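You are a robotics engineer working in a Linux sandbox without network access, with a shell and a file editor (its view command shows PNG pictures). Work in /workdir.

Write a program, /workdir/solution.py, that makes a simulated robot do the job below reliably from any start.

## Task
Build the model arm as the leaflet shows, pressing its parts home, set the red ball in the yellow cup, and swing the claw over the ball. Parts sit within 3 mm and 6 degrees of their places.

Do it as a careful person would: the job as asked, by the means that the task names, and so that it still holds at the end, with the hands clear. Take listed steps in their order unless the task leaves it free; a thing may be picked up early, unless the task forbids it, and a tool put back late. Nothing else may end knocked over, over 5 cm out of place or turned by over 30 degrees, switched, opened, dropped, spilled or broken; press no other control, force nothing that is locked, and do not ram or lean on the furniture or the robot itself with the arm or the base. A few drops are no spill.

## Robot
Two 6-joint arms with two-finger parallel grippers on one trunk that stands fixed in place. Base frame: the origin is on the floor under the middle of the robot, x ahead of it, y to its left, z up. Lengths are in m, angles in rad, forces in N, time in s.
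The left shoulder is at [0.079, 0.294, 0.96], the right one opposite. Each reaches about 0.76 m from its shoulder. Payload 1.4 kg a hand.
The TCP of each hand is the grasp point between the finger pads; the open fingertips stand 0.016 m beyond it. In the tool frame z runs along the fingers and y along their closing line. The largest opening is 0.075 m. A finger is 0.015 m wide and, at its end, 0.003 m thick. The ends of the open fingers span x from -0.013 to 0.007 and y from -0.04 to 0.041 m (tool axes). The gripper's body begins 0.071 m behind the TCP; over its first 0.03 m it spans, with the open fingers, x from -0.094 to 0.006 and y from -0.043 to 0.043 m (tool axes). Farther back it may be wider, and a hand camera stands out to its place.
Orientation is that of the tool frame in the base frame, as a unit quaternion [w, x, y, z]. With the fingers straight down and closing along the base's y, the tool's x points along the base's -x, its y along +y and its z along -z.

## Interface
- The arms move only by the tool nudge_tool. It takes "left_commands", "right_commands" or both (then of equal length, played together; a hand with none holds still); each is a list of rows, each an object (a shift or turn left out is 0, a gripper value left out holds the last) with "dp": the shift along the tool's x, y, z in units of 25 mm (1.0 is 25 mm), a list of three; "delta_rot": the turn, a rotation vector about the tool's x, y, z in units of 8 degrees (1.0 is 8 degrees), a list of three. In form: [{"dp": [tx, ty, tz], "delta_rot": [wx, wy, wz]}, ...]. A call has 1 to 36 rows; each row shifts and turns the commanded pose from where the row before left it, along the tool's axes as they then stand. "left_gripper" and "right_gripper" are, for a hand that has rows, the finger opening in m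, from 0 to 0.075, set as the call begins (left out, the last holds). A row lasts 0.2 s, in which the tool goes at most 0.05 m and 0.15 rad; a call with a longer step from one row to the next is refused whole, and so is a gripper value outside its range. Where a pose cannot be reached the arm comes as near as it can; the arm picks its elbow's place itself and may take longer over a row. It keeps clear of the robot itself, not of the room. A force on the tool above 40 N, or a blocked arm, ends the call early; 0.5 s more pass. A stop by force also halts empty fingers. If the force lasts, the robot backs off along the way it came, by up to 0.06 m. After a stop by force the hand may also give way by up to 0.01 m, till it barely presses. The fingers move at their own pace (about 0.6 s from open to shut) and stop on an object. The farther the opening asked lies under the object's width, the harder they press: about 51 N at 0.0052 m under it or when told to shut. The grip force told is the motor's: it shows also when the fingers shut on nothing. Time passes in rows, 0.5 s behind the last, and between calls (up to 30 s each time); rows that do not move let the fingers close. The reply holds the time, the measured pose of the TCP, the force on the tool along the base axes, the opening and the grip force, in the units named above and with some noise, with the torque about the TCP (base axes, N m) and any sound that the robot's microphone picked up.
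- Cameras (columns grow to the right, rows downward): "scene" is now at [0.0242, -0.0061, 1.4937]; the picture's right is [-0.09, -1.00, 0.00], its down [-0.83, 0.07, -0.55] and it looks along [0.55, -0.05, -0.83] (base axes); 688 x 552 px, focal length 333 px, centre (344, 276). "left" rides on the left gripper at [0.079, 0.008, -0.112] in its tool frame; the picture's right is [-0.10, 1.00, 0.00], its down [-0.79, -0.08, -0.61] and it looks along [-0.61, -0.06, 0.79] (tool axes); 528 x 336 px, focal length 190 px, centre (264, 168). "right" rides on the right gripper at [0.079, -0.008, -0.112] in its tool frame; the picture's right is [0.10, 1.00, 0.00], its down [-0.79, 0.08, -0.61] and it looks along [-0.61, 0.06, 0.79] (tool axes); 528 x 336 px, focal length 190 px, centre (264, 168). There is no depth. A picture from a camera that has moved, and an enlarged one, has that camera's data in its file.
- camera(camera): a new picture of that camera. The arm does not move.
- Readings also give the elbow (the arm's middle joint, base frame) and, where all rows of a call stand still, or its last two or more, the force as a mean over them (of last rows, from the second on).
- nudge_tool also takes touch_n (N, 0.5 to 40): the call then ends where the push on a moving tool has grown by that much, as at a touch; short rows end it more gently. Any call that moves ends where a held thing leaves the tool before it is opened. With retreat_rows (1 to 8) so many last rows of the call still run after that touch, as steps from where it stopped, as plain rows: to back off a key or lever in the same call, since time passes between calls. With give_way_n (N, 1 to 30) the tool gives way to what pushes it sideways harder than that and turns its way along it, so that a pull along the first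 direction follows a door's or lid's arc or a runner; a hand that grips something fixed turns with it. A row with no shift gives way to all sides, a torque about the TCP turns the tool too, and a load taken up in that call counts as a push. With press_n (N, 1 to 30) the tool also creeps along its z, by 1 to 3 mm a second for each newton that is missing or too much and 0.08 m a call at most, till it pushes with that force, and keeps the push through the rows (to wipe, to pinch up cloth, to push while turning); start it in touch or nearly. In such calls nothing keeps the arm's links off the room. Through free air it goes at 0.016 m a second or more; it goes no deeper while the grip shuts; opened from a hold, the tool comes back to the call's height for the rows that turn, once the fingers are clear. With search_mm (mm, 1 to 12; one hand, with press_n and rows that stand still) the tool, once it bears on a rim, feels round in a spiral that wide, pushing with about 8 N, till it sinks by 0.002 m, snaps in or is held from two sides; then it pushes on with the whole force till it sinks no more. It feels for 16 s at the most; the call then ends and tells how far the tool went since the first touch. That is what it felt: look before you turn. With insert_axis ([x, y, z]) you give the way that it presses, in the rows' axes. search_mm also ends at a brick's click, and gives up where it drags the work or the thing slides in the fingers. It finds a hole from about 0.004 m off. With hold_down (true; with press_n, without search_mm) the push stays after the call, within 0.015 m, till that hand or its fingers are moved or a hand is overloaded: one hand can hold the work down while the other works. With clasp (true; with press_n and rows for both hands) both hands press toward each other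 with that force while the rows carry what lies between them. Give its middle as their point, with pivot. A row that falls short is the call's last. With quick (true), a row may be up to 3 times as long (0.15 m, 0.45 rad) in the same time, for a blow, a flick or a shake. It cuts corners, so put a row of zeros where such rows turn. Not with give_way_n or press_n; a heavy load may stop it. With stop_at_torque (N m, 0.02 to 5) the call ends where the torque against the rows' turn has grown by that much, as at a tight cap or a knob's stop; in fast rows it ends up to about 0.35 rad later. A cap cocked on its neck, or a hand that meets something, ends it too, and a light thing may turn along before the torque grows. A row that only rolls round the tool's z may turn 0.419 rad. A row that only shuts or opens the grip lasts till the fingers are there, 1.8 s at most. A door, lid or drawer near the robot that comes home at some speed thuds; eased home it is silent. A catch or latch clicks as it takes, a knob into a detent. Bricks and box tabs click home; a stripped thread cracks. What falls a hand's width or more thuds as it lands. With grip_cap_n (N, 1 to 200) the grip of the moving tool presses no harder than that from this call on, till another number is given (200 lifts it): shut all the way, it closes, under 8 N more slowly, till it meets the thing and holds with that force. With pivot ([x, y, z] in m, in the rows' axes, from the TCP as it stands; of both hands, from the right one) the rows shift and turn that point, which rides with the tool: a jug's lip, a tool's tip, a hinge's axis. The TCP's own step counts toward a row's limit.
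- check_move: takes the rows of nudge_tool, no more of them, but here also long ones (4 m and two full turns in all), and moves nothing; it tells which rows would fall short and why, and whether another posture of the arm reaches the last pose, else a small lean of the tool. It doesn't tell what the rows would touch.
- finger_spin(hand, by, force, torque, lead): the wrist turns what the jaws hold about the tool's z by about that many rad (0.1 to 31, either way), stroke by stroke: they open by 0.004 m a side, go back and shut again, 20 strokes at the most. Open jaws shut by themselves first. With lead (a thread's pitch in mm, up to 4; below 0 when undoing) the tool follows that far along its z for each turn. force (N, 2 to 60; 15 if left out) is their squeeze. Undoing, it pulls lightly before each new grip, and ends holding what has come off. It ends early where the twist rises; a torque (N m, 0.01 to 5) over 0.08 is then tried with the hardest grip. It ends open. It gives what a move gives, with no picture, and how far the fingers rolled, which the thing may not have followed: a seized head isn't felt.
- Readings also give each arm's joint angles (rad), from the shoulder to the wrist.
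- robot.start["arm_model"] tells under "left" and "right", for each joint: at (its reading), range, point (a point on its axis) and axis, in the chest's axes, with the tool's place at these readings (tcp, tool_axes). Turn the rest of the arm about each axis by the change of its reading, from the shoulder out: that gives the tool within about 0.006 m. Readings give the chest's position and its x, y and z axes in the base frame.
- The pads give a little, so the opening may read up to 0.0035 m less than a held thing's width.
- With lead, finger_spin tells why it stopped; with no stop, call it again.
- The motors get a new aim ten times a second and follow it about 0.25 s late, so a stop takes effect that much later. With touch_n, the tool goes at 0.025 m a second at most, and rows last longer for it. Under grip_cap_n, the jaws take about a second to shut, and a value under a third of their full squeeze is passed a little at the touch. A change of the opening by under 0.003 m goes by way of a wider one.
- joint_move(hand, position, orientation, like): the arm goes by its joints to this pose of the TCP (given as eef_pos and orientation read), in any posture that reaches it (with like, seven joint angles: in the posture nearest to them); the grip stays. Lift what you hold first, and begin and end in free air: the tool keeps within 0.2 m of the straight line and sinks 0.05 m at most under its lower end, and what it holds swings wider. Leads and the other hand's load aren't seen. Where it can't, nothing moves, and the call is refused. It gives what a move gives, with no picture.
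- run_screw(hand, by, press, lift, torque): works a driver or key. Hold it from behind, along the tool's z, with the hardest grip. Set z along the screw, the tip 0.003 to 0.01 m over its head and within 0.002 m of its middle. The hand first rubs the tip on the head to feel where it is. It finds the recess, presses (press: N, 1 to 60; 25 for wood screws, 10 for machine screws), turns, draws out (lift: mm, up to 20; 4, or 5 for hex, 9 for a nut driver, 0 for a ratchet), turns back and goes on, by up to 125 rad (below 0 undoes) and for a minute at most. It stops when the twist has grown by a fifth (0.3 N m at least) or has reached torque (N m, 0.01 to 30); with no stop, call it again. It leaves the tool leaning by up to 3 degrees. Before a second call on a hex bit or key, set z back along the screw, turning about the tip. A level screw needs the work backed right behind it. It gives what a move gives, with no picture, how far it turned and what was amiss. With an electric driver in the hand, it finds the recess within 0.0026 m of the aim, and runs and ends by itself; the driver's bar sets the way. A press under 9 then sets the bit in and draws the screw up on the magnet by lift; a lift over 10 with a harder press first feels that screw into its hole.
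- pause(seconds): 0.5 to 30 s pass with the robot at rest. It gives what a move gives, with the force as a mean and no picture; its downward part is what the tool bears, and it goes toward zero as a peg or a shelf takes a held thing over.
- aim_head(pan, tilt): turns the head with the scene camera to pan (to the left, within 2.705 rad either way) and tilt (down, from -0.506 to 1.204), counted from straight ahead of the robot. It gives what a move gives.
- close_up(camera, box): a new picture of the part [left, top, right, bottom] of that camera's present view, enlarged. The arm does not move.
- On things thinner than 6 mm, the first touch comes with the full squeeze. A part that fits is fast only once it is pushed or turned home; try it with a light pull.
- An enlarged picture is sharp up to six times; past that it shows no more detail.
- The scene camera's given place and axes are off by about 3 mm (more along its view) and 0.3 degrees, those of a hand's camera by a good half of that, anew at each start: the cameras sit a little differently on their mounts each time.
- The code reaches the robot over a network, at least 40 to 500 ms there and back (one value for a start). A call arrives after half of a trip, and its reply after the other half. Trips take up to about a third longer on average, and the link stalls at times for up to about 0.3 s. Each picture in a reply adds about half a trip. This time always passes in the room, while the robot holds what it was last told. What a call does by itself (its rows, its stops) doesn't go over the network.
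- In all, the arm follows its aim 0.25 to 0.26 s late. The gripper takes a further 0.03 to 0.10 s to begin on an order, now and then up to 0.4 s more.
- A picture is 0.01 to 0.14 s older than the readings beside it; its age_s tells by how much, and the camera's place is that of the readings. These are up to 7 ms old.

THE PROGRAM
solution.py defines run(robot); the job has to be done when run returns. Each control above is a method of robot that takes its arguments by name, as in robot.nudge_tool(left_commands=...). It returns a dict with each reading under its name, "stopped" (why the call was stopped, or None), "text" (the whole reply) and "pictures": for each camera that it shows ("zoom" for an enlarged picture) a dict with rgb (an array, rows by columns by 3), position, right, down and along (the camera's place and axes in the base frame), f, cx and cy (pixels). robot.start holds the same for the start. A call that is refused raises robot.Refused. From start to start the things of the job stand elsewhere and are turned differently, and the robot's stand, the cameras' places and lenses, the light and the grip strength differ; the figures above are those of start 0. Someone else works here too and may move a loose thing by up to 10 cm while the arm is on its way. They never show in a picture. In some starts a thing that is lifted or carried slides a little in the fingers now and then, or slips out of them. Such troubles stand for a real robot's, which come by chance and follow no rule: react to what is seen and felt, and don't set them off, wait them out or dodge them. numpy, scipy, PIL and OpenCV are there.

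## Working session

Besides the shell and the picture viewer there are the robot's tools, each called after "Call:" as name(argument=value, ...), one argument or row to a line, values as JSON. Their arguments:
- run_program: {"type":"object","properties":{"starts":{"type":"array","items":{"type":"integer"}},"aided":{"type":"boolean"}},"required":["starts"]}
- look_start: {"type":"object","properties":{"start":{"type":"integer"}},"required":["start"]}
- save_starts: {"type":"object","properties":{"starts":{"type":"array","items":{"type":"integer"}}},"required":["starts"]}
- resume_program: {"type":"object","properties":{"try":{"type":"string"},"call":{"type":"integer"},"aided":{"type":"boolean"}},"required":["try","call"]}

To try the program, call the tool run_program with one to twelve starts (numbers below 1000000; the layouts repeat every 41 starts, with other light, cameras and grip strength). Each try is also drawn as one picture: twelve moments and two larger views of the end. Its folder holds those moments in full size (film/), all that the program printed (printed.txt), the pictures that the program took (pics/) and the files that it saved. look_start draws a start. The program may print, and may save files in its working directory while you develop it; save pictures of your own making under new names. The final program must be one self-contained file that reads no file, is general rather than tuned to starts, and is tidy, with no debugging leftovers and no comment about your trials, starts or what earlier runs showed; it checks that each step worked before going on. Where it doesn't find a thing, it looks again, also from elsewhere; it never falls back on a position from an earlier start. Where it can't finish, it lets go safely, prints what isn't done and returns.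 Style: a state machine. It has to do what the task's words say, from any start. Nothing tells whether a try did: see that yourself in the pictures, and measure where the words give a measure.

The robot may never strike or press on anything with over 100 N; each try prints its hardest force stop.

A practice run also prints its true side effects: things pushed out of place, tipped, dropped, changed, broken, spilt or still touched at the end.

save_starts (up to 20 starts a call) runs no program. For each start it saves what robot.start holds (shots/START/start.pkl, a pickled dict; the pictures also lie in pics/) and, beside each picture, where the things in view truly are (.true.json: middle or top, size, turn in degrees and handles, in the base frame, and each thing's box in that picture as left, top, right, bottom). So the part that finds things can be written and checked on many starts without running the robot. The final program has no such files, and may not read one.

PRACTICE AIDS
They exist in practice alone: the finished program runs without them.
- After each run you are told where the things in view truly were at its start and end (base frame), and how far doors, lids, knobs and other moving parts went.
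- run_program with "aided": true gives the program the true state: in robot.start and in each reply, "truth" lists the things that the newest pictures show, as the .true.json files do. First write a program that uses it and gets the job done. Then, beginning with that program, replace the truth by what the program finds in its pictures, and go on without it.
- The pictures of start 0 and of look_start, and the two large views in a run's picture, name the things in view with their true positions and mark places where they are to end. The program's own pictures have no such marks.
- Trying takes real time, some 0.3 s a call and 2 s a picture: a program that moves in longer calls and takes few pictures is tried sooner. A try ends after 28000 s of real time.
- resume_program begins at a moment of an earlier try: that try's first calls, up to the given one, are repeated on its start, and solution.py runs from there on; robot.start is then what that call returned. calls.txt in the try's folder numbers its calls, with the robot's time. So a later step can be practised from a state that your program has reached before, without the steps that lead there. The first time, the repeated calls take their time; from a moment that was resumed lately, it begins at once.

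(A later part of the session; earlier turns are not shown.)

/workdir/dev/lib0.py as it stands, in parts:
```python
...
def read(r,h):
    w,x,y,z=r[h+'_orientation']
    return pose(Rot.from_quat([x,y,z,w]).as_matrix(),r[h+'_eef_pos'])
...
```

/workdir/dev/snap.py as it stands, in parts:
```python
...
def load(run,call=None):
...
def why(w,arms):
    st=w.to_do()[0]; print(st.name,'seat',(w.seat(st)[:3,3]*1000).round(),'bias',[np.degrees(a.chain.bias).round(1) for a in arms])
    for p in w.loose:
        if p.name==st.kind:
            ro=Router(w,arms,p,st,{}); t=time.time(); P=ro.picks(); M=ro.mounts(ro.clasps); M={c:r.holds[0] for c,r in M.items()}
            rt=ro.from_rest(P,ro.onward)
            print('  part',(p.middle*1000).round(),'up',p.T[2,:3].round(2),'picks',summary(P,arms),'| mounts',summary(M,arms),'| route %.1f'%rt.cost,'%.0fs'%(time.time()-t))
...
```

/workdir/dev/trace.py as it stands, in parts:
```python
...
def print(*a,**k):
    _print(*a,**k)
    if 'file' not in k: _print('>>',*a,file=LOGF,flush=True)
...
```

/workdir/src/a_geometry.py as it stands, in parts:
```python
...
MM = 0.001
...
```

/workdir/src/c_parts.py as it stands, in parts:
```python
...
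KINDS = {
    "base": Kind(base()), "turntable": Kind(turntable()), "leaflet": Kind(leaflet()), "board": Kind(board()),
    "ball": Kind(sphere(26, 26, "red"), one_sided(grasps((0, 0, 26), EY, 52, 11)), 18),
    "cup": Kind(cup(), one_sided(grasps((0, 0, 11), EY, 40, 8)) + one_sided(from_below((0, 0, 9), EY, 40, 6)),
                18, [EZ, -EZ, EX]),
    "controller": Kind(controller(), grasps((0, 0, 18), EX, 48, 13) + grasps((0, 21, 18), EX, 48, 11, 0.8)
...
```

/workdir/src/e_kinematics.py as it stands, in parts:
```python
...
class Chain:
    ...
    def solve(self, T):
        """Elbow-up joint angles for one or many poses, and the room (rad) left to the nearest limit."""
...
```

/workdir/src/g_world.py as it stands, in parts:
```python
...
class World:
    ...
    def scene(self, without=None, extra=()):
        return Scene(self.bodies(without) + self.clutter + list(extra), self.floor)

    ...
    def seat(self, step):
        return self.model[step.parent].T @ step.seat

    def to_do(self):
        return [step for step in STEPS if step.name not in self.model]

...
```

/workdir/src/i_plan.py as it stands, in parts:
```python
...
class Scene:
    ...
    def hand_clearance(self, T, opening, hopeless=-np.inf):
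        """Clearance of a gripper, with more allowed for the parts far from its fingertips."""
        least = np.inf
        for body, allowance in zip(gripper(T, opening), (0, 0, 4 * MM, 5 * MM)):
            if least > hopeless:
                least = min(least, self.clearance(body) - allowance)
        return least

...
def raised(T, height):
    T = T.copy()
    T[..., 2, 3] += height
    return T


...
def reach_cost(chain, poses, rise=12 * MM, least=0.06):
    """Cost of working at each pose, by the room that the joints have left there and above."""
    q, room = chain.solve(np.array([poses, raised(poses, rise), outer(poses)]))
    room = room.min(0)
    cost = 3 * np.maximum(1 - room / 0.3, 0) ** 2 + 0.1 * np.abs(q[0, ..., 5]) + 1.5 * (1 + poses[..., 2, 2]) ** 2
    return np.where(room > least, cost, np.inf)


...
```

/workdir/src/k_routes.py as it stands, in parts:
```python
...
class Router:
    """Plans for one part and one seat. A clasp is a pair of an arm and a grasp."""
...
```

```bash
cd /workdir; export OMP_NUM_THREADS=1 OPENBLAS_NUM_THREADS=1; cat > /tmp/a.py <<'E'
import sys; sys.argv=['x']
exec(open('dev/snap.py').read().split("if __name__")[0])
w,arms=load('028_start35',111)
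why(w,arms)
st=w.to_do()[0]; seat=w.seat(st); print(seat.round(3))
p=[b for b in w.loose if b.name=='controller'][0]
ro=Router(w,arms,p,st,{})
a=arms[1]
for g in KINDS['controller'].holds:
    if not g.fits: continue
    T=seat@g.T
    q,room=a.chain.solve(T); 
    rc=reach_cost(a.chain,T[None],st.travel+12*MM)[0]
    print((g.T[:3,3]*1000).round(),'z',T[:3,2].round(2),'x',T[:3,0].round(2),'room %.2f rc %.1f'%(room,rc),'clear %.0f'%(ro.scene.hand_clearance(raised(T,2.5*MM),0.058)*1000), q.round(2))
print([(b.name,(b.middle*1000).round()) for b in w.loose+w.clutter])
E
python3 /tmp/a.py
```

```text
controller seat [ 589. -314.  760.] bias [array([-0.3,  0.2, -0.2,  1.9, -0.3,  2.8]), array([ 0.5,  0.4, -0.7, -1.9,  1.2,  0. ])]
  part [477. 281. 764.] up [0. 0. 1.] picks l 23 best 0.0 r 0 best 99.0 | mounts l 0 best 99.0 r 0 best 99.0 | route inf 0s
[[-1.   -0.04 -0.01  0.59]
 [ 0.04 -1.   -0.   -0.31]
 [-0.01 -0.    1.    0.76]
 [ 0.    0.    0.    1.  ]]
[ 0.  1. 21.] z [ 0.01  0.   -1.  ] x [-0.04 -1.   -0.  ] room -1.03 rc inf clear 7 [ 0.06  1.46  0.24  1.43  1.57 -1.48]
[ 0.  0. 21.] z [-0.   -0.17 -0.99] x [-0.04 -0.98  0.17] room -1.07 rc inf clear 7 [ 0.11  1.48  0.24  1.44  1.74 -1.42]
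[ 0.  2. 21.] z [ 0.01  0.18 -0.98] x [-0.03 -0.98 -0.18] room -1.02 rc inf clear 6 [ 0.    1.45  0.24  1.43  1.39 -1.53]
[ 0. -0. 21.] z [-0.01 -0.34 -0.94] x [-0.04 -0.94  0.34] room -1.12 rc inf clear -5 [ 0.16  1.51  0.24  1.45  1.91 -1.36]
[ 0.  2. 20.] z [ 0.02  0.34 -0.94] x [-0.03 -0.94 -0.34] room -1.02 rc inf clear 6 [-0.06  1.46  0.24  1.45  1.22 -1.59]
[ 0. -1. 21.] z [-0.01 -0.5  -0.87] x [-0.03 -0.87  0.5 ] room -1.19 rc inf clear -16 [ 0.2   1.55  0.24  1.48  2.08 -1.3 ]
[ 0.  2. 20.] z [ 0.02  0.5  -0.86] x [-0.03 -0.86 -0.5 ] room -1.05 rc inf clear 5 [-0.11  1.47  0.24  1.47  1.05 -1.66]
[ 0. -1. 21.] z [-0.02 -0.61 -0.79] x [-0.03 -0.79  0.61] room -1.27 rc inf clear -22 [ 0.23  1.59  0.24  1.51  2.21 -1.24]
[ 0.  3. 20.] z [ 0.03  0.62 -0.79] x [-0.02 -0.79 -0.62] room -1.09 rc inf clear 6 [-0.15  1.48  0.24  1.5   0.91 -1.72]
[ 0. -1. 21.] z [-0.02 -0.69 -0.72] x [-0.03 -0.72  0.69] room -1.33 rc inf clear -24 [ 0.25  1.61  0.24  1.54  2.3  -1.19]
[ 0.  3. 19.] z [ 0.03  0.7  -0.72] x [-0.02 -0.72 -0.7 ] room -1.13 rc inf clear 6 [-0.18  1.5   0.24  1.54  0.81 -1.78]
[ 0. -2. 21.] z [-0.02 -0.76 -0.64] x [-0.03 -0.64  0.76] room -1.41 rc inf clear -25 [ 0.26  1.64  0.24  1.59  2.39 -1.13]
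[ 0.  3. 19.] z [ 0.03  0.77 -0.64] x [-0.02 -0.64 -0.77] room -1.18 rc inf clear 6 [-0.21  1.52  0.24  1.58  0.71 -1.84]
[ 0. -1. 21.] z [ 0.01  0.   -1.  ] x [0.04 1.   0.  ] room -1.02 rc inf clear 7 [-0.1   1.46  0.24  1.43  1.57  1.5 ]
[ 0. -0. 21.] z [ 0.01  0.18 -0.98] x [0.03 0.98 0.18] room -1.05 rc inf clear 7 [-0.16  1.48  0.24  1.43  1.39  1.45]
[ 0. -2. 21.] z [-0.   -0.17 -0.99] x [ 0.04  0.98 -0.17] room -1.02 rc inf clear 3 [-0.05  1.45  0.24  1.44  1.74  1.56]
[ 0.  0. 21.] z [ 0.02  0.34 -0.94] x [0.03 0.94 0.34] room -1.10 rc inf clear 6 [-0.21  1.51  0.24  1.44  1.22  1.39]
[ 0. -2. 20.] z [-0.01 -0.34 -0.94] x [ 0.04  0.94 -0.34] room -1.03 rc inf clear -7 [0.01 1.46 0.24 1.46 1.92 1.62]
[ 0.  1. 21.] z [ 0.02  0.5  -0.86] x [0.03 0.86 0.5 ] room -1.16 rc inf clear 5 [-0.25  1.55  0.24  1.47  1.06  1.33]
[ 0. -2. 20.] z [-0.01 -0.5  -0.87] x [ 0.03  0.87 -0.5 ] room -1.07 rc inf clear -8 [0.06 1.47 0.24 1.49 2.09 1.69]
[ 0.  1. 21.] z [ 0.03  0.62 -0.79] x [0.02 0.79 0.62] room -1.23 rc inf clear 5 [-0.28  1.59  0.24  1.49  0.93  1.27]
[ 0. -3. 20.] z [-0.02 -0.61 -0.79] x [ 0.03  0.79 -0.61] room -1.12 rc inf clear -7 [0.11 1.48 0.24 1.52 2.22 1.75]
[ 0.  1. 21.] z [ 0.03  0.7  -0.72] x [0.02 0.72 0.7 ] room -1.29 rc inf clear 5 [-0.29  1.62  0.24  1.52  0.83  1.22]
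[ 0. -3. 19.] z [-0.02 -0.69 -0.72] x [ 0.03  0.72 -0.69] room -1.16 rc inf clear -6 [0.14 1.5  0.24 1.56 2.32 1.81]
[ 0.  2. 21.] z [ 0.03  0.77 -0.64] x [0.02 0.64 0.77] room -1.36 rc inf clear -2 [-0.31  1.65  0.24  1.56  0.74  1.16]
[ 0. -3. 19.] z [-0.02 -0.76 -0.64] x [ 0.03  0.64 -0.76] room -1.22 rc inf clear -9 [0.16 1.52 0.24 1.61 2.42 1.88]
[ 0. 22. 23.] z [ 0.01  0.   -1.  ] x [-0.04 -1.   -0.  ] room -1.02 rc inf clear 8 [ 0.02  1.46  0.24  1.44  1.57 -1.52]
[ 0. 21. 23.] z [-0.   -0.17 -0.99] x [-0.04 -0.98  0.17] room -1.04 rc inf clear 8 [ 0.07  1.48  0.24  1.43  1.74 -1.46]
[ 0. 23. 23.] z [ 0.01  0.18 -0.98] x [-0.03 -0.98 -0.18] room -1.02 rc inf clear 8 [-0.04  1.45  0.24  1.45  1.39 -1.57]
[ 0. 20. 23.] z [-0.01 -0.34 -0.94] x [-0.04 -0.94  0.34] room -1.09 rc inf clear 6 [ 0.12  1.51  0.24  1.44  1.91 -1.4 ]
[ 0. 24. 22.] z [ 0.02  0.34 -0.94] x [-0.03 -0.94 -0.34] room -1.04 rc inf clear 8 [-0.1   1.45  0.24  1.46  1.22 -1.63]
[ 0. 19. 23.] z [-0.01 -0.5  -0.87] x [-0.03 -0.87  0.5 ] room -1.15 rc inf clear -4 [ 0.16  1.55  0.24  1.46  2.08 -1.34]
[ 0. 24. 22.] z [ 0.02  0.5  -0.86] x [-0.03 -0.86 -0.5 ] room -1.08 rc inf clear 6 [-0.15  1.47  0.24  1.5   1.05 -1.7 ]
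[ 0. 19. 23.] z [-0.02 -0.61 -0.79] x [-0.03 -0.79  0.61] room -1.21 rc inf clear -13 [ 0.19  1.58  0.24  1.49  2.21 -1.28]
[ 0. 25. 21.] z [ 0.03  0.62 -0.79] x [-0.02 -0.79 -0.62] room -1.13 rc inf clear 8 [-0.19  1.48  0.24  1.54  0.91 -1.77]
[ 0. 18. 22.] z [-0.02 -0.69 -0.72] x [-0.03 -0.72  0.69] room -1.27 rc inf clear -16 [ 0.21  1.61  0.24  1.52  2.31 -1.23]
[ 0. 25. 21.] z [ 0.03  0.7  -0.72] x [-0.02 -0.72 -0.7 ] room -1.18 rc inf clear 8 [-0.22  1.5   0.24  1.57  0.82 -1.83]
[ 0. 18. 22.] z [-0.02 -0.76 -0.64] x [-0.03 -0.64  0.76] room -1.34 rc inf clear -18 [ 0.23  1.64  0.24  1.55  2.4  -1.17]
[ 0. 25. 20.] z [ 0.03  0.77 -0.64] x [-0.02 -0.64 -0.77] room -1.25 rc inf clear 9 [-0.25  1.52  0.24  1.62  0.72 -1.9 ]
[ 0. 20. 23.] z [ 0.01  0.   -1.  ] x [0.04 1.   0.  ] room -1.04 rc inf clear 9 [-0.14  1.46  0.24  1.43  1.57  1.46]
[ 0. 21. 23.] z [ 0.01  0.18 -0.98] x [0.03 0.98 0.18] room -1.08 rc inf clear 9 [-0.2   1.48  0.24  1.44  1.4   1.41]
[ 0. 19. 23.] z [-0.   -0.17 -0.99] x [ 0.04  0.98 -0.17] room -1.02 rc inf clear 7 [-0.09  1.45  0.24  1.44  1.74  1.52]
[ 0. 22. 23.] z [ 0.02  0.34 -0.94] x [0.03 0.94 0.34] room -1.14 rc inf clear 9 [-0.24  1.51  0.24  1.46  1.23  1.35]
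[ 0. 18. 22.] z [-0.01 -0.34 -0.94] x [ 0.04  0.94 -0.34] room -1.02 rc inf clear 1 [-0.03  1.45  0.24  1.45  1.92  1.58]
[ 0. 23. 23.] z [ 0.02  0.5  -0.86] x [0.03 0.86 0.5 ] room -1.22 rc inf clear 8 [-0.29  1.55  0.24  1.49  1.06  1.28]
[ 0. 18. 22.] z [-0.01 -0.5  -0.87] x [ 0.03  0.87 -0.5 ] room -1.05 rc inf clear -10 [0.03 1.46 0.24 1.47 2.09 1.64]
[ 0. 23. 23.] z [ 0.03  0.62 -0.79] x [0.02 0.79 0.62] room -1.29 rc inf clear 9 [-0.31  1.58  0.24  1.52  0.93  1.22]
[ 0. 17. 21.] z [-0.02 -0.61 -0.79] x [ 0.03  0.79 -0.61] room -1.08 rc inf clear -19 [0.07 1.48 0.24 1.5  2.23 1.71]
[ 0. 24. 22.] z [ 0.03  0.7  -0.72] x [0.02 0.72 0.7 ] room -1.36 rc inf clear 9 [-0.33  1.61  0.24  1.56  0.84  1.17]
[ 0. 17. 21.] z [-0.02 -0.69 -0.72] x [ 0.03  0.72 -0.69] room -1.12 rc inf clear -18 [0.1  1.5  0.24 1.53 2.33 1.76]
[ 0. 24. 22.] z [ 0.03  0.77 -0.64] x [0.02 0.64 0.77] room -1.44 rc inf clear 3 [-0.35  1.64  0.24  1.6   0.75  1.1 ]
[ 0. 17. 20.] z [-0.02 -0.76 -0.64] x [ 0.03  0.64 -0.76] room -1.17 rc inf clear -15 [0.13 1.52 0.24 1.57 2.43 1.82]
[  0. -20.  23.] z [ 0.01  0.   -1.  ] x [-0.04 -1.   -0.  ] room -1.05 rc inf clear 5 [ 0.1   1.46  0.24  1.43  1.57 -1.44]
[  0. -21.  23.] z [-0.   -0.17 -0.99] x [-0.04 -0.98  0.17] room -1.10 rc inf clear -9 [ 0.15  1.48  0.24  1.45  1.74 -1.38]
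[  0. -19.  23.] z [ 0.01  0.18 -0.98] x [-0.03 -0.98 -0.18] room -1.02 rc inf clear 7 [ 0.04  1.45  0.24  1.43  1.4  -1.49]
[  0. -22.  23.] z [-0.01 -0.34 -0.94] x [-0.04 -0.94  0.34] room -1.17 rc inf clear -15 [ 0.2   1.51  0.24  1.47  1.91 -1.32]
[  0. -18.  22.] z [ 0.02  0.34 -0.94] x [-0.03 -0.94 -0.34] room -1.02 rc inf clear 8 [-0.02  1.45  0.24  1.44  1.22 -1.55]
[  0. -23.  23.] z [-0.01 -0.5  -0.87] x [-0.03 -0.87  0.5 ] room -1.25 rc inf clear -17 [ 0.24  1.55  0.24  1.5   2.07 -1.26]
[  0. -18.  22.] z [ 0.02  0.5  -0.86] x [-0.03 -0.86 -0.5 ] room -1.03 rc inf clear 7 [-0.07  1.46  0.24  1.45  1.05 -1.61]
[  0. -23.  23.] z [-0.02 -0.61 -0.79] x [-0.03 -0.79  0.61] room -1.34 rc inf clear -17 [ 0.27  1.58  0.24  1.54  2.2  -1.19]
[  0. -17.  21.] z [ 0.03  0.62 -0.79] x [-0.02 -0.79 -0.62] room -1.06 rc inf clear 6 [-0.12  1.48  0.24  1.48  0.91 -1.67]
[  0. -24.  22.] z [-0.02 -0.69 -0.72] x [-0.03 -0.72  0.69] room -1.41 rc inf clear -18 [ 0.28  1.61  0.24  1.58  2.29 -1.14]
[  0. -17.  21.] z [ 0.03  0.7  -0.72] x [-0.02 -0.72 -0.7 ] room -1.09 rc inf clear 8 [-0.15  1.5   0.24  1.51  0.81 -1.73]
[  0. -24.  22.] z [-0.02 -0.76 -0.64] x [-0.03 -0.64  0.76] room -1.49 rc inf clear -19 [ 0.3   1.64  0.24  1.63  2.38 -1.07]
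[  0. -17.  20.] z [ 0.03  0.77 -0.64] x [-0.02 -0.64 -0.77] room -1.14 rc inf clear 8 [-0.18  1.52  0.24  1.54  0.71 -1.79]
[  0. -22.  23.] z [ 0.01  0.   -1.  ] x [0.04 1.   0.  ] room -1.02 rc inf clear 8 [-0.06  1.46  0.24  1.44  1.57  1.54]
[  0. -21.  23.] z [ 0.01  0.18 -0.98] x [0.03 0.98 0.18] room -1.03 rc inf clear 8 [-0.12  1.48  0.24  1.43  1.39  1.49]
[  0. -23.  23.] z [-0.   -0.17 -0.99] x [ 0.04  0.98 -0.17] room -1.03 rc inf clear 3 [-0.01  1.45  0.24  1.45  1.74  1.6 ]
[  0. -20.  23.] z [ 0.02  0.34 -0.94] x [0.03 0.94 0.34] room -1.07 rc inf clear 6 [-0.17  1.51  0.24  1.43  1.22  1.43]
[  0. -24.  22.] z [-0.01 -0.34 -0.94] x [ 0.04  0.94 -0.34] room -1.05 rc inf clear -7 [0.05 1.45 0.24 1.47 1.92 1.66]
[  0. -19.  23.] z [ 0.02  0.5  -0.86] x [0.03 0.86 0.5 ] room -1.12 rc inf clear 5 [-0.21  1.55  0.24  1.45  1.05  1.37]
[  0. -24.  22.] z [-0.01 -0.5  -0.87] x [ 0.03  0.87 -0.5 ] room -1.10 rc inf clear -6 [0.11 1.47 0.24 1.51 2.09 1.73]
[  0. -19.  23.] z [ 0.03  0.62 -0.79] x [0.02 0.79 0.62] room -1.18 rc inf clear 3 [-0.24  1.58  0.24  1.47  0.92  1.31]
[  0. -25.  21.] z [-0.02 -0.61 -0.79] x [ 0.03  0.79 -0.61] room -1.16 rc inf clear -7 [0.15 1.48 0.24 1.55 2.22 1.8 ]
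[  0. -18.  22.] z [ 0.03  0.7  -0.72] x [0.02 0.72 0.7 ] room -1.23 rc inf clear 3 [-0.26  1.61  0.24  1.5   0.82  1.26]
[  0. -25.  21.] z [-0.02 -0.69 -0.72] x [ 0.03  0.72 -0.69] room -1.22 rc inf clear -7 [0.18 1.5  0.24 1.6  2.32 1.86]
[  0. -18.  22.] z [ 0.03  0.77 -0.64] x [0.02 0.64 0.77] room -1.30 rc inf clear -3 [-0.28  1.64  0.24  1.53  0.73  1.21]
[  0. -25.  20.] z [-0.02 -0.76 -0.64] x [ 0.03  0.64 -0.76] room -1.29 rc inf clear -7 [0.2  1.52 0.24 1.65 2.41 1.94]
[('leaflet', array([628.,  18., 875.])), ('board', array([443., 131., 777.])), ('ball', array([ 423., -454.,  769.])), ('controller', array([477., 281., 764.])), ('boom', array([378., 202., 770.])), ('strut', array([511.,  98., 791.])), ('orange', array([319.,  53., 764.])), ('green', array([454., 120., 764.])), ('weight', array([ 335., -138.,  749.])), ('weight', array([443.,  39., 754.])), ('jaw', array([451., -21., 784.])), ('jaw', array([556., 264., 758.])), ('clutter', array([ 419., -632.,  761.])), ('clutter', array([641., 403., 761.])), ('clutter', array([ 744., -693.,  761.])), ('clutter', array([ 767., -387.,  761.]))]
```

View /workdir/runs/028_start35/film.png

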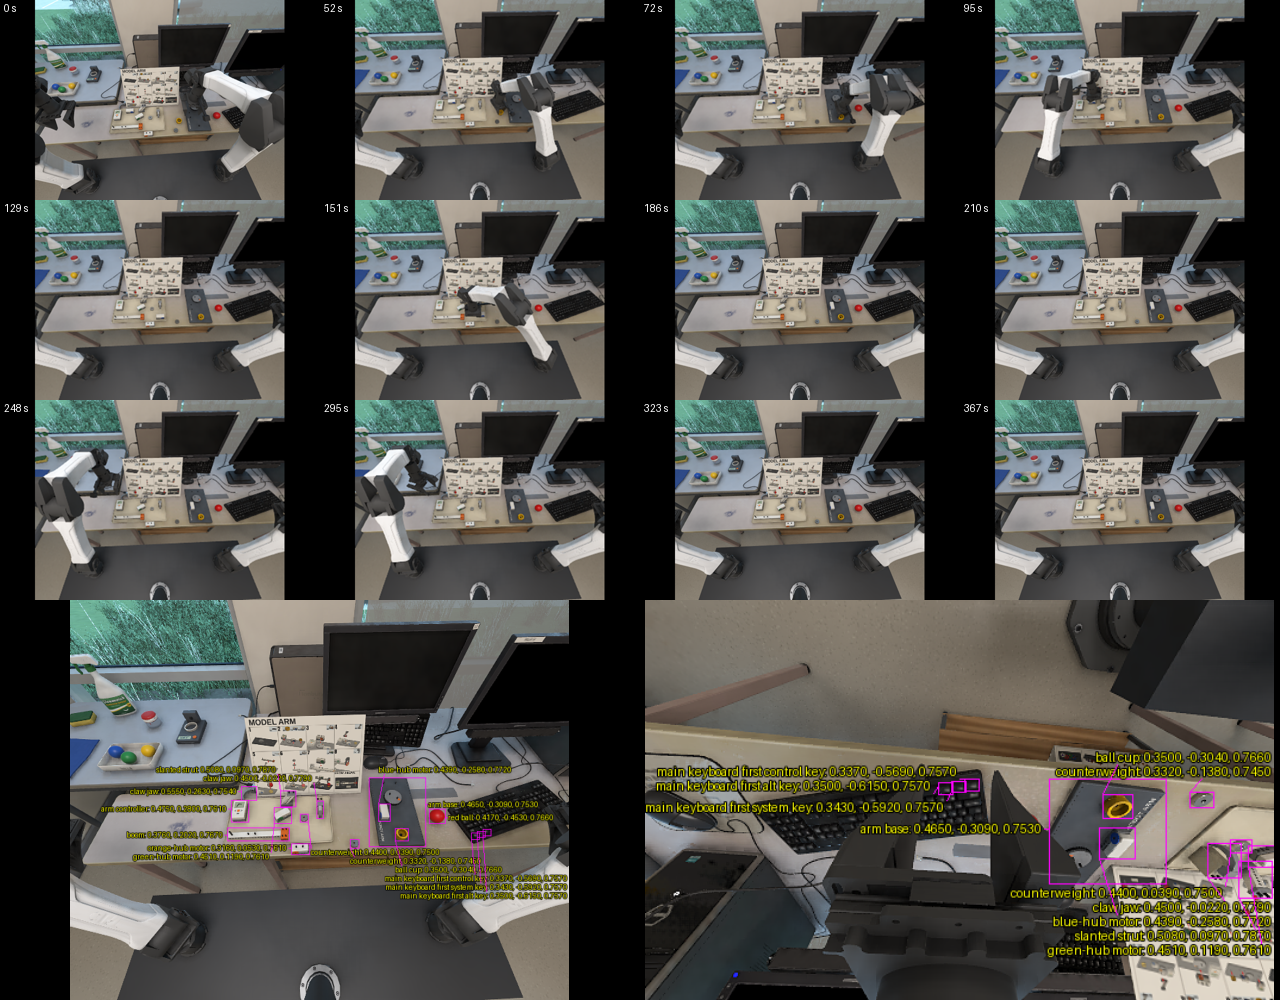

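```bash
cd /workdir; grep -n "class Fit" -A62 src/d_vision.py; grep -n "turn_tower\|move_model" src/*.py; grep -n "turn_tower" -B22 -A8 src/h_survey.py | sed -n 1,70p
```

```text
129:class Fit:
130-    """The motion that lays bodies onto their pictures, and how well they then match."""
131-
132-    EDGE_NOISE = 2.0
133-
134-    def __init__(self, views, bodies, others, centre, prior, reaches=(8, 4, 3), start=np.zeros(6)):
135-        self.step, self.centre = np.array(start, float), centre
136-        self.match, self.count, self.information = 0.0, 0, prior
137-        self.matches = np.zeros(len(bodies))
138-        for reach in reaches:
139-            moved = [body.at(self.motion @ body.T) for body in bodies]
140-            lines = []
141-            for view in views:
142-                outline = Outline(view, moved, others)
143-                if len(outline):
144-                    lines.append((outline.jacobian(view, centre + self.step[:3]), outline.weight,
145-                                  outline.body, *outline.candidates(view, reach)))
146-            if not lines:
147-                self.match = 0.0
148-                return
149-            self.solve(prior, reach, *map(np.concatenate, zip(*lines)))
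150-
151-    def solve(self, prior, reach, jacobian, weight, body, offsets, strengths):
152-        change = np.zeros(6)
153-        for width in np.geomspace(max(reach / 2, 0.8), max(reach / 5, 0.8), 6):
154-            errors = offsets - (jacobian @ change)[:, None]
155-            belief = strengths * np.exp(-0.5 * (errors / width) ** 2)
156-            belief *= (weight / (belief.sum(1) + 0.2) / self.EDGE_NOISE ** 2)[:, None]
157-            self.information = prior + (jacobian.T * belief.sum(1)) @ jacobian
158-            change = change + np.linalg.solve(
159-                self.information, jacobian.T @ (belief * errors).sum(1) - prior @ (self.step + change))
160-        self.step = np.r_[self.step[:3] + change[:3], rotvec(rot(change[3:]) @ rot(self.step[3:]))]
161-        found = weight * (strengths * (np.abs(offsets - (jacobian @ change)[:, None]) < 1.3)).max(1)
162-        self.match, self.count = found.sum() / weight.sum(), len(weight)
163-        self.counts = np.bincount(body, weight, len(self.matches))
164-        self.matches = np.bincount(body, found, len(self.matches)) / (self.counts + 1e-9)
165-
166-    @property
167-    def motion(self):
168-        return twist(self.step, self.centre)
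169-
170-
171-class EdgeMaps:
172-    """A reduced picture as maps of edge strength, one for each direction and sign."""
173-
174-    BORDER = 70
175-
176-    def __init__(self, view, shrink):
177-        self.shrink = shrink
178-        small = cv2.GaussianBlur(view.rgb, (0, 0), 0.5 * shrink)[::shrink, ::shrink].astype(np.float32)
179-        level = cv2.blur(small.mean(2), (3, 3))[..., None] + 30
180-        across, down = (cv2.Sobel(small, cv2.CV_32F, *order) / (4 * level) for order in ((1, 0), (0, 1)))
181-        aa, ad, dd = (np.einsum("ijk,ijk->ij", *pair) for pair in ((across, across), (across, down), (down, down)))
182-        strength = np.clip((np.sqrt(aa + dd) - 0.04) / 0.2, 0, 1)
183-        across, down = across.sum(2), down.sum(2)
184-        self.edges = np.zeros((24, *aa.shape), np.uint8)
185-        for index in range(8):
186-            cos, sin = float(np.cos(index * np.pi / 8)), float(np.sin(index * np.pi / 8))
187-            share = ((cos * cos * aa + 2 * cos * sin * ad + sin * sin * dd) / (aa + dd + 1e-9)) ** 2
188-            response, brighter = 40 * strength * share * share, across * cos + down * sin > 0
189-            self.edges[index::8] = response * brighter, response * ~brighter, response
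190-        self.pooled = {}
191-
src/g_world.py:60:    def turn_tower(self, motion):
src/g_world.py:64:    def move_model(self, motion):
src/g_world.py:81:            world.turn_tower(twist(np.r_[0, 0, 0, EZ * (swing - self.swing())], self.model["turntable"].T[:3, 3]))
src/h_survey.py:225:            world.move_model(fit.motion)
src/h_survey.py:233:                world.move_model(base.T @ inverse(model["base"].T))
src/h_survey.py:247:        world.turn_tower(best.motion)
src/j_skills.py:165:                world.turn_tower(fit.motion)
src/j_skills.py:422:            world.turn_tower(world.imagined(swing=goal).model["boom"].T @ inverse(boom.T))
225-            world.move_model(fit.motion)
226-        else:
227-            model, world.model = world.model, {}
228-            score, base = self.search("base", KINDS["base"].rests, rise=0.3 if model else 10)
229-            world.model = model
230-            if score < 0.35:
231-                raise Trouble("the base is not to be seen")
232-            if model:
233-                world.move_model(base.T @ inverse(model["base"].T))
234-            else:
235-                world.floor = base.T[2, 3]
236-                world.model = {"base": base,
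237-                               "turntable": Body("turntable", KINDS["turntable"].shape, base.T @ TURNTABLE_AXIS)}
238-        tower, axis = world.tower(), world.model["turntable"].T[:3, 3]
239-        others = [body for body in world.bodies() if body not in tower]
240-        best, now = None, world.swing()
241-        for angle in [0] + sorted(np.arange(-45, 56, 10) - now / DEG, key=abs):
242-            fit = Fit([self.view], tower, others, axis, spread(0.05, (0.02, 0.02, 20)), (14, 9, 6, 4, 3, 3),
243-                      np.r_[0, 0, 0, EZ * angle * DEG])
244-            best = fit if best is None or fit.match > best.match else best
245-            if best.match > 0.8:
246-                break
247:        world.turn_tower(best.motion)
248-
249-    def find_clutter(self):
250-        """Large dark things that are not of the kit, as blocks to keep clear of."""
251-        view, world, step = self.view, self.world, self.COARSE
252-        light = (log_colour(self.small) - log_colour(DESK_COLOUR) - self.gain).max(2)
253-        dark = opened((light < -0.6) & self.small.any(2), 4)
254-        rows, columns = np.nonzero(dark)
255-        known = view.cast(world.bodies(), np.c_[columns, rows] * float(step))[2] >= 0
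```

```bash
cd /workdir; cat dev/trace.py; cat mk.sh; for r in runs/02[2-8]_start*; do echo -n "$(basename $r): "; grep -A14 "MOUNT ball" $r/log.txt | grep -m1 "seat:" | sed 's/.*swing/swing/;s/grip.*//' | tr '\n' ' '; grep -m1 "MOUNT ball" $r/log.txt | sed 's/.*MOUNT//' ; done 2>/dev/null | grep swing | awk '$3<45'
```

```text
import pickle,time as _t,sys,traceback
np.set_printoptions(precision=1,suppress=True,linewidth=220)
REC=[]; PICS=[]; NO=[0]; LOGF=open('log.txt','w'); JOB=[None]; NOW=[0.]
def log(*a): print(*a,file=LOGF,flush=True)
def g6(s): return '[%s | %s]'%(' '.join('%.1f'%x for x in s[:3]/MM),' '.join('%.1f'%x for x in s[3:]/DEG))
def heard(r): return [l for l in r['text'].split('\n') if 'out of reach' in l or not l.startswith(('left','right','time','chest','head'))and l.strip()]
_fit=Fit.__init__
def _f(self,views,bodies,others,centre,prior,*a,**k):
    _fit(self,views,bodies,others,centre,prior,*a,**k)
    if hasattr(views[0],'no'):
        who=sys._getframe(1); who=who.f_back if who.f_code.co_name in('locate','fitted','<genexpr>') else who
        log('     fit#%d/%d'%(views[0].no,len(REC)),who.f_code.co_name,bodies[0].name if len(bodies)==1 else len(bodies),g6(self.step),'m%.2f n%d'%(self.match,self.count))
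        REC.append((views[0].no,views[0].T.copy(),[(b.name,self.motion@b.T) for b in bodies],[(b.name,b.T.copy()) for b in others],self.step))
Fit.__init__=_f
_pic=Arm.picture
def _p(self,box):
    v=_pic(self,box); v.no=NO[0]; NO[0]+=1; PICS.append((v.no,self.hand,self.read.copy(),self.aim.copy(),self.mount,v.f,v.centre,self.opening,self.reply['time'])); cv2.imwrite('v%03d.jpg'%v.no,v.rgb[:,:,::-1],[1,95]); return v
Arm.picture=_p
_send=Arm.send; CALLS=[0]
def _s(self,aims,opening=None,**o):
    want=getattr(self,'want',None); self.want=None
    r=_send(self,aims,opening,**o); NOW[0]=self.reply['time']; f=sys._getframe(1); names=[]
    while f and len(names)<3 and f.f_code.co_name not in('_w','run'):
        if f.f_code.co_name not in('follow','_fo','play','_pr','_le','_wi'): names.append(f.f_code.co_name)
        f=f.f_back
    log('   %.0f %s %s n%d'%(NOW[0],self.hand[0],'<'.join(names),len(aims)),'at',(self.T[:3,3]*1000).round(1),'miss '+g6(gap(self.T,self.chain.forward(want))) if want is not None else '','w%.1f'%(self.opening*1000),'F',self.reply[self.hand+'_force'],heard(self.reply) or '')
    return r
Arm.send=_s
_follow=Arm.follow
def _fo(self,path,*a,**k):
    self.want=np.array(path[-1]); return _follow(self,path,*a,**k)
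Arm.follow=_fo
_press=Arm.press
def _pr(self,goal,point,force):
    _press(self,goal,point,force)
    if self.load: log('      press %.0f N'%force,'part-point',((self.held.T[:3,3]-point)*1000).round(1))
Arm.press=_pr
_lean=Arm.lean
def _le(self,q,point,force):
    _lean(self,q,point,force)
    if self.load: log('      lean %.1f N'%force,'part-point',((self.held.T[:3,3]-point)*1000).round(1))
Arm.lean=_le
_wig=Arm.wiggle
def _wi(self,goal,point,force,radius):
    _wig(self,goal,point,force,radius); log('      wiggle %.1f N'%(radius/MM),'part-point',((self.held.T[:3,3]-point)*1000).round(1))
Arm.wiggle=_wi
_seat=Hand.find_seat
def _se(self,step):
    s=_seat(self,step); log('    seat: part is off',g6(gap(s,self.held.T)),'swing %.1f'%(self.world.swing()/DEG),'grip',g6(gap(self.grasp.T,inverse(self.grip)))); return s
Hand.find_seat=_se
def desc(h):
    T=h.T; return '%s(%.0f,%.0f,%.0f)t%.0f/g%.0f%s c%.1f'%(h.arm.hand[0].upper(),*(h.part[:2,3]*1000),(h.part[2,3]-h.arm.world.floor)*1000,np.degrees(np.arccos(-T[2,2])),h.gape*1000,'L' if norm(gap(h.T,h.part@h.grasp.T)[3:])>.02 else '',h.cost)
def snapshot(j):
    w=j.world; return dict(floor=w.floor,bare=np.packbits(w.bare),loose=[(b.name,b.T) for b in w.loose],model={n:(b.name,b.T) for n,b in w.model.items()},clutter=[b.shape.solids[0]['corners'] for b in w.clutter],
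      hands=[dict(load=h.load and h.load.name,grasp=h.grasp and (h.grasp.T,h.grasp.width,h.grasp.fits),**{k:getattr(h,k) for k in('error','doubt','sag','band','aim','read','mount','grip','first_grip','parked','gape','load_match')}) for h in j.hands])
SNAPS=[]
def wrap(name):
    f=getattr(Job,name)
    def _w(self):
        JOB[0]=self; t0=_t.process_time(); r=self.route
        if name=='choose': SNAPS.append((CALLS[0],pickle.dumps(snapshot(self)))); dump()
        else: log('== %.0f call %d'%(NOW[0],CALLS[0]),name.upper(),self.part.name if self.part and name in('pick','stage','hand_over','mount') else '',' '.join(map(desc,r.holds))+' route %.1f'%r.cost if r and name in('pick','stage','hand_over','mount','swing') else '')
        try: return f(self)
        except Exception as e: log('!! %s: %s'%(type(e).__name__,e)); raise
        finally:
            if _t.process_time()-t0>8: log('  (%s cpu %.0fs)'%(name,_t.process_time()-t0))
            if name in('survey','search','verify','examine'): log('  world',' '.join('%s(%.0f,%.0f,%.0f)'%(b.name[:4],*(b.middle-self.world.floor*EZ)*1000) for b in self.world.loose),'missing',self.world.missing(),'swing %.1f'%(self.world.swing()/DEG) if self.world.model else '')
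    setattr(Job,name,_w)
for _n in State:
    if _n is not State.DONE: wrap(_n.name.lower())
def dump(): pickle.dump((REC,PICS,SNAPS),open('rec.pkl','wb'))
_print=print
def print(*a,**k):
    _print(*a,**k)
    if 'file' not in k: _print('>>',*a,file=LOGF,flush=True)
CAP=1400
class Capped(BaseException): pass
class Counting:
    def __init__(s,r): s.r=r; s.start=r.start; s.Refused=r.Refused
    def __getattr__(s,n):
        def call(**k):
            CALLS[0]+=1
            if CALLS[0]>CAP: raise Capped()
            return getattr(s.r,n)(**k)
        return call
def run(robot):
    try: Job(Counting(robot)).run()
    except Capped: print('capped at',CAP)
    except Exception: log(traceback.format_exc()); raise
    finally: dump(); print('calls %d, time %.0f, cpu %.0f'%(CALLS[0],NOW[0],_t.process_time()))
#!/bin/sh
# mk.sh [dev files...] : concatenate sources (and dev files) into solution.py
cd /workdir; python3 - "$@" <<'P'
import sys,glob
open('solution.py','w').write('\n\n'.join(open(f).read().rstrip('\n')+'\n' for f in sorted(glob.glob('src/[a-z]_*.py'))+sys.argv[1:]))
P
python3 -m py_compile solution.py
022_start0: 022_start11: 022_start12: 022_start13: 022_start14: swing 53.9   ball R(410,-387,32)t19/g70 c0.0 route 0.0
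022_start18: 022_start2: 022_start4: swing 54.2   ball R(509,-128,31)t20/g70 c0.1 route 0.1
022_start6: 022_start7: 023_start0: swing 53.0   ball R(530,-312,31)t10/g70 c0.0 route 0.0
023_start1: swing 41.6   ball R(642,-432,31)t38/g70 c0.3 route 0.3
023_start12: swing 18.8   ball R(553,-323,31)t49/g70 c0.2 route 0.2
023_start18: swing 31.7   ball R(540,-361,32)t10/g70 c0.3 route 0.3
023_start6: swing 21.5   ball R(441,-416,32)t19/g70 c0.4 route 0.4
023_start7: swing 21.6   ball R(436,-417,32)t19/g70 c0.5 route 0.5
024_start20: swing 37.7   ball R(419,-434,31)t37/g70 c0.1 route 0.1
024_start21: swing 29.4   ball R(484,-416,31)t19/g70 c0.1 route 0.1
024_start22: swing 18.7   ball R(483,-371,32)t19/g70 c1.8 route 1.8
024_start23: swing 31.4   ball R(496,-375,31)t10/g70 c0.2 route 0.2
024_start24: swing 21.6   ball R(536,-316,31)t50/g70 c0.2 route 0.2
024_start25: swing 33.8   ball R(552,-407,31)t10/g70 c0.2 route 0.2
024_start26: swing 32.4   ball R(538,-413,31)t10/g70 c0.2 route 0.2
025_start0: 026_start0: 026_start1: 027_start1: 028_start27: swing 53.0   ball R(434,-283,31)t0/g70 c0.1 route 0.1
028_start30: swing 20.0   ball R(451,-96,32)t10/g62 c1.7 route 1.7
028_start32: swing 21.6   ball R(484,-361,31)t50/g70 c0.2 route 0.2
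028_start34: swing 17.5   ball R(374,-268,31)t49/g70 c0.9 route 0.9
028_start38: swing 18.2   ball R(437,-415,32)t20/g70 c0.8 route 0.8
028_start39: swing 41.4   ball R(549,-270,31)t30/g70 c0.0 route 0.0
```

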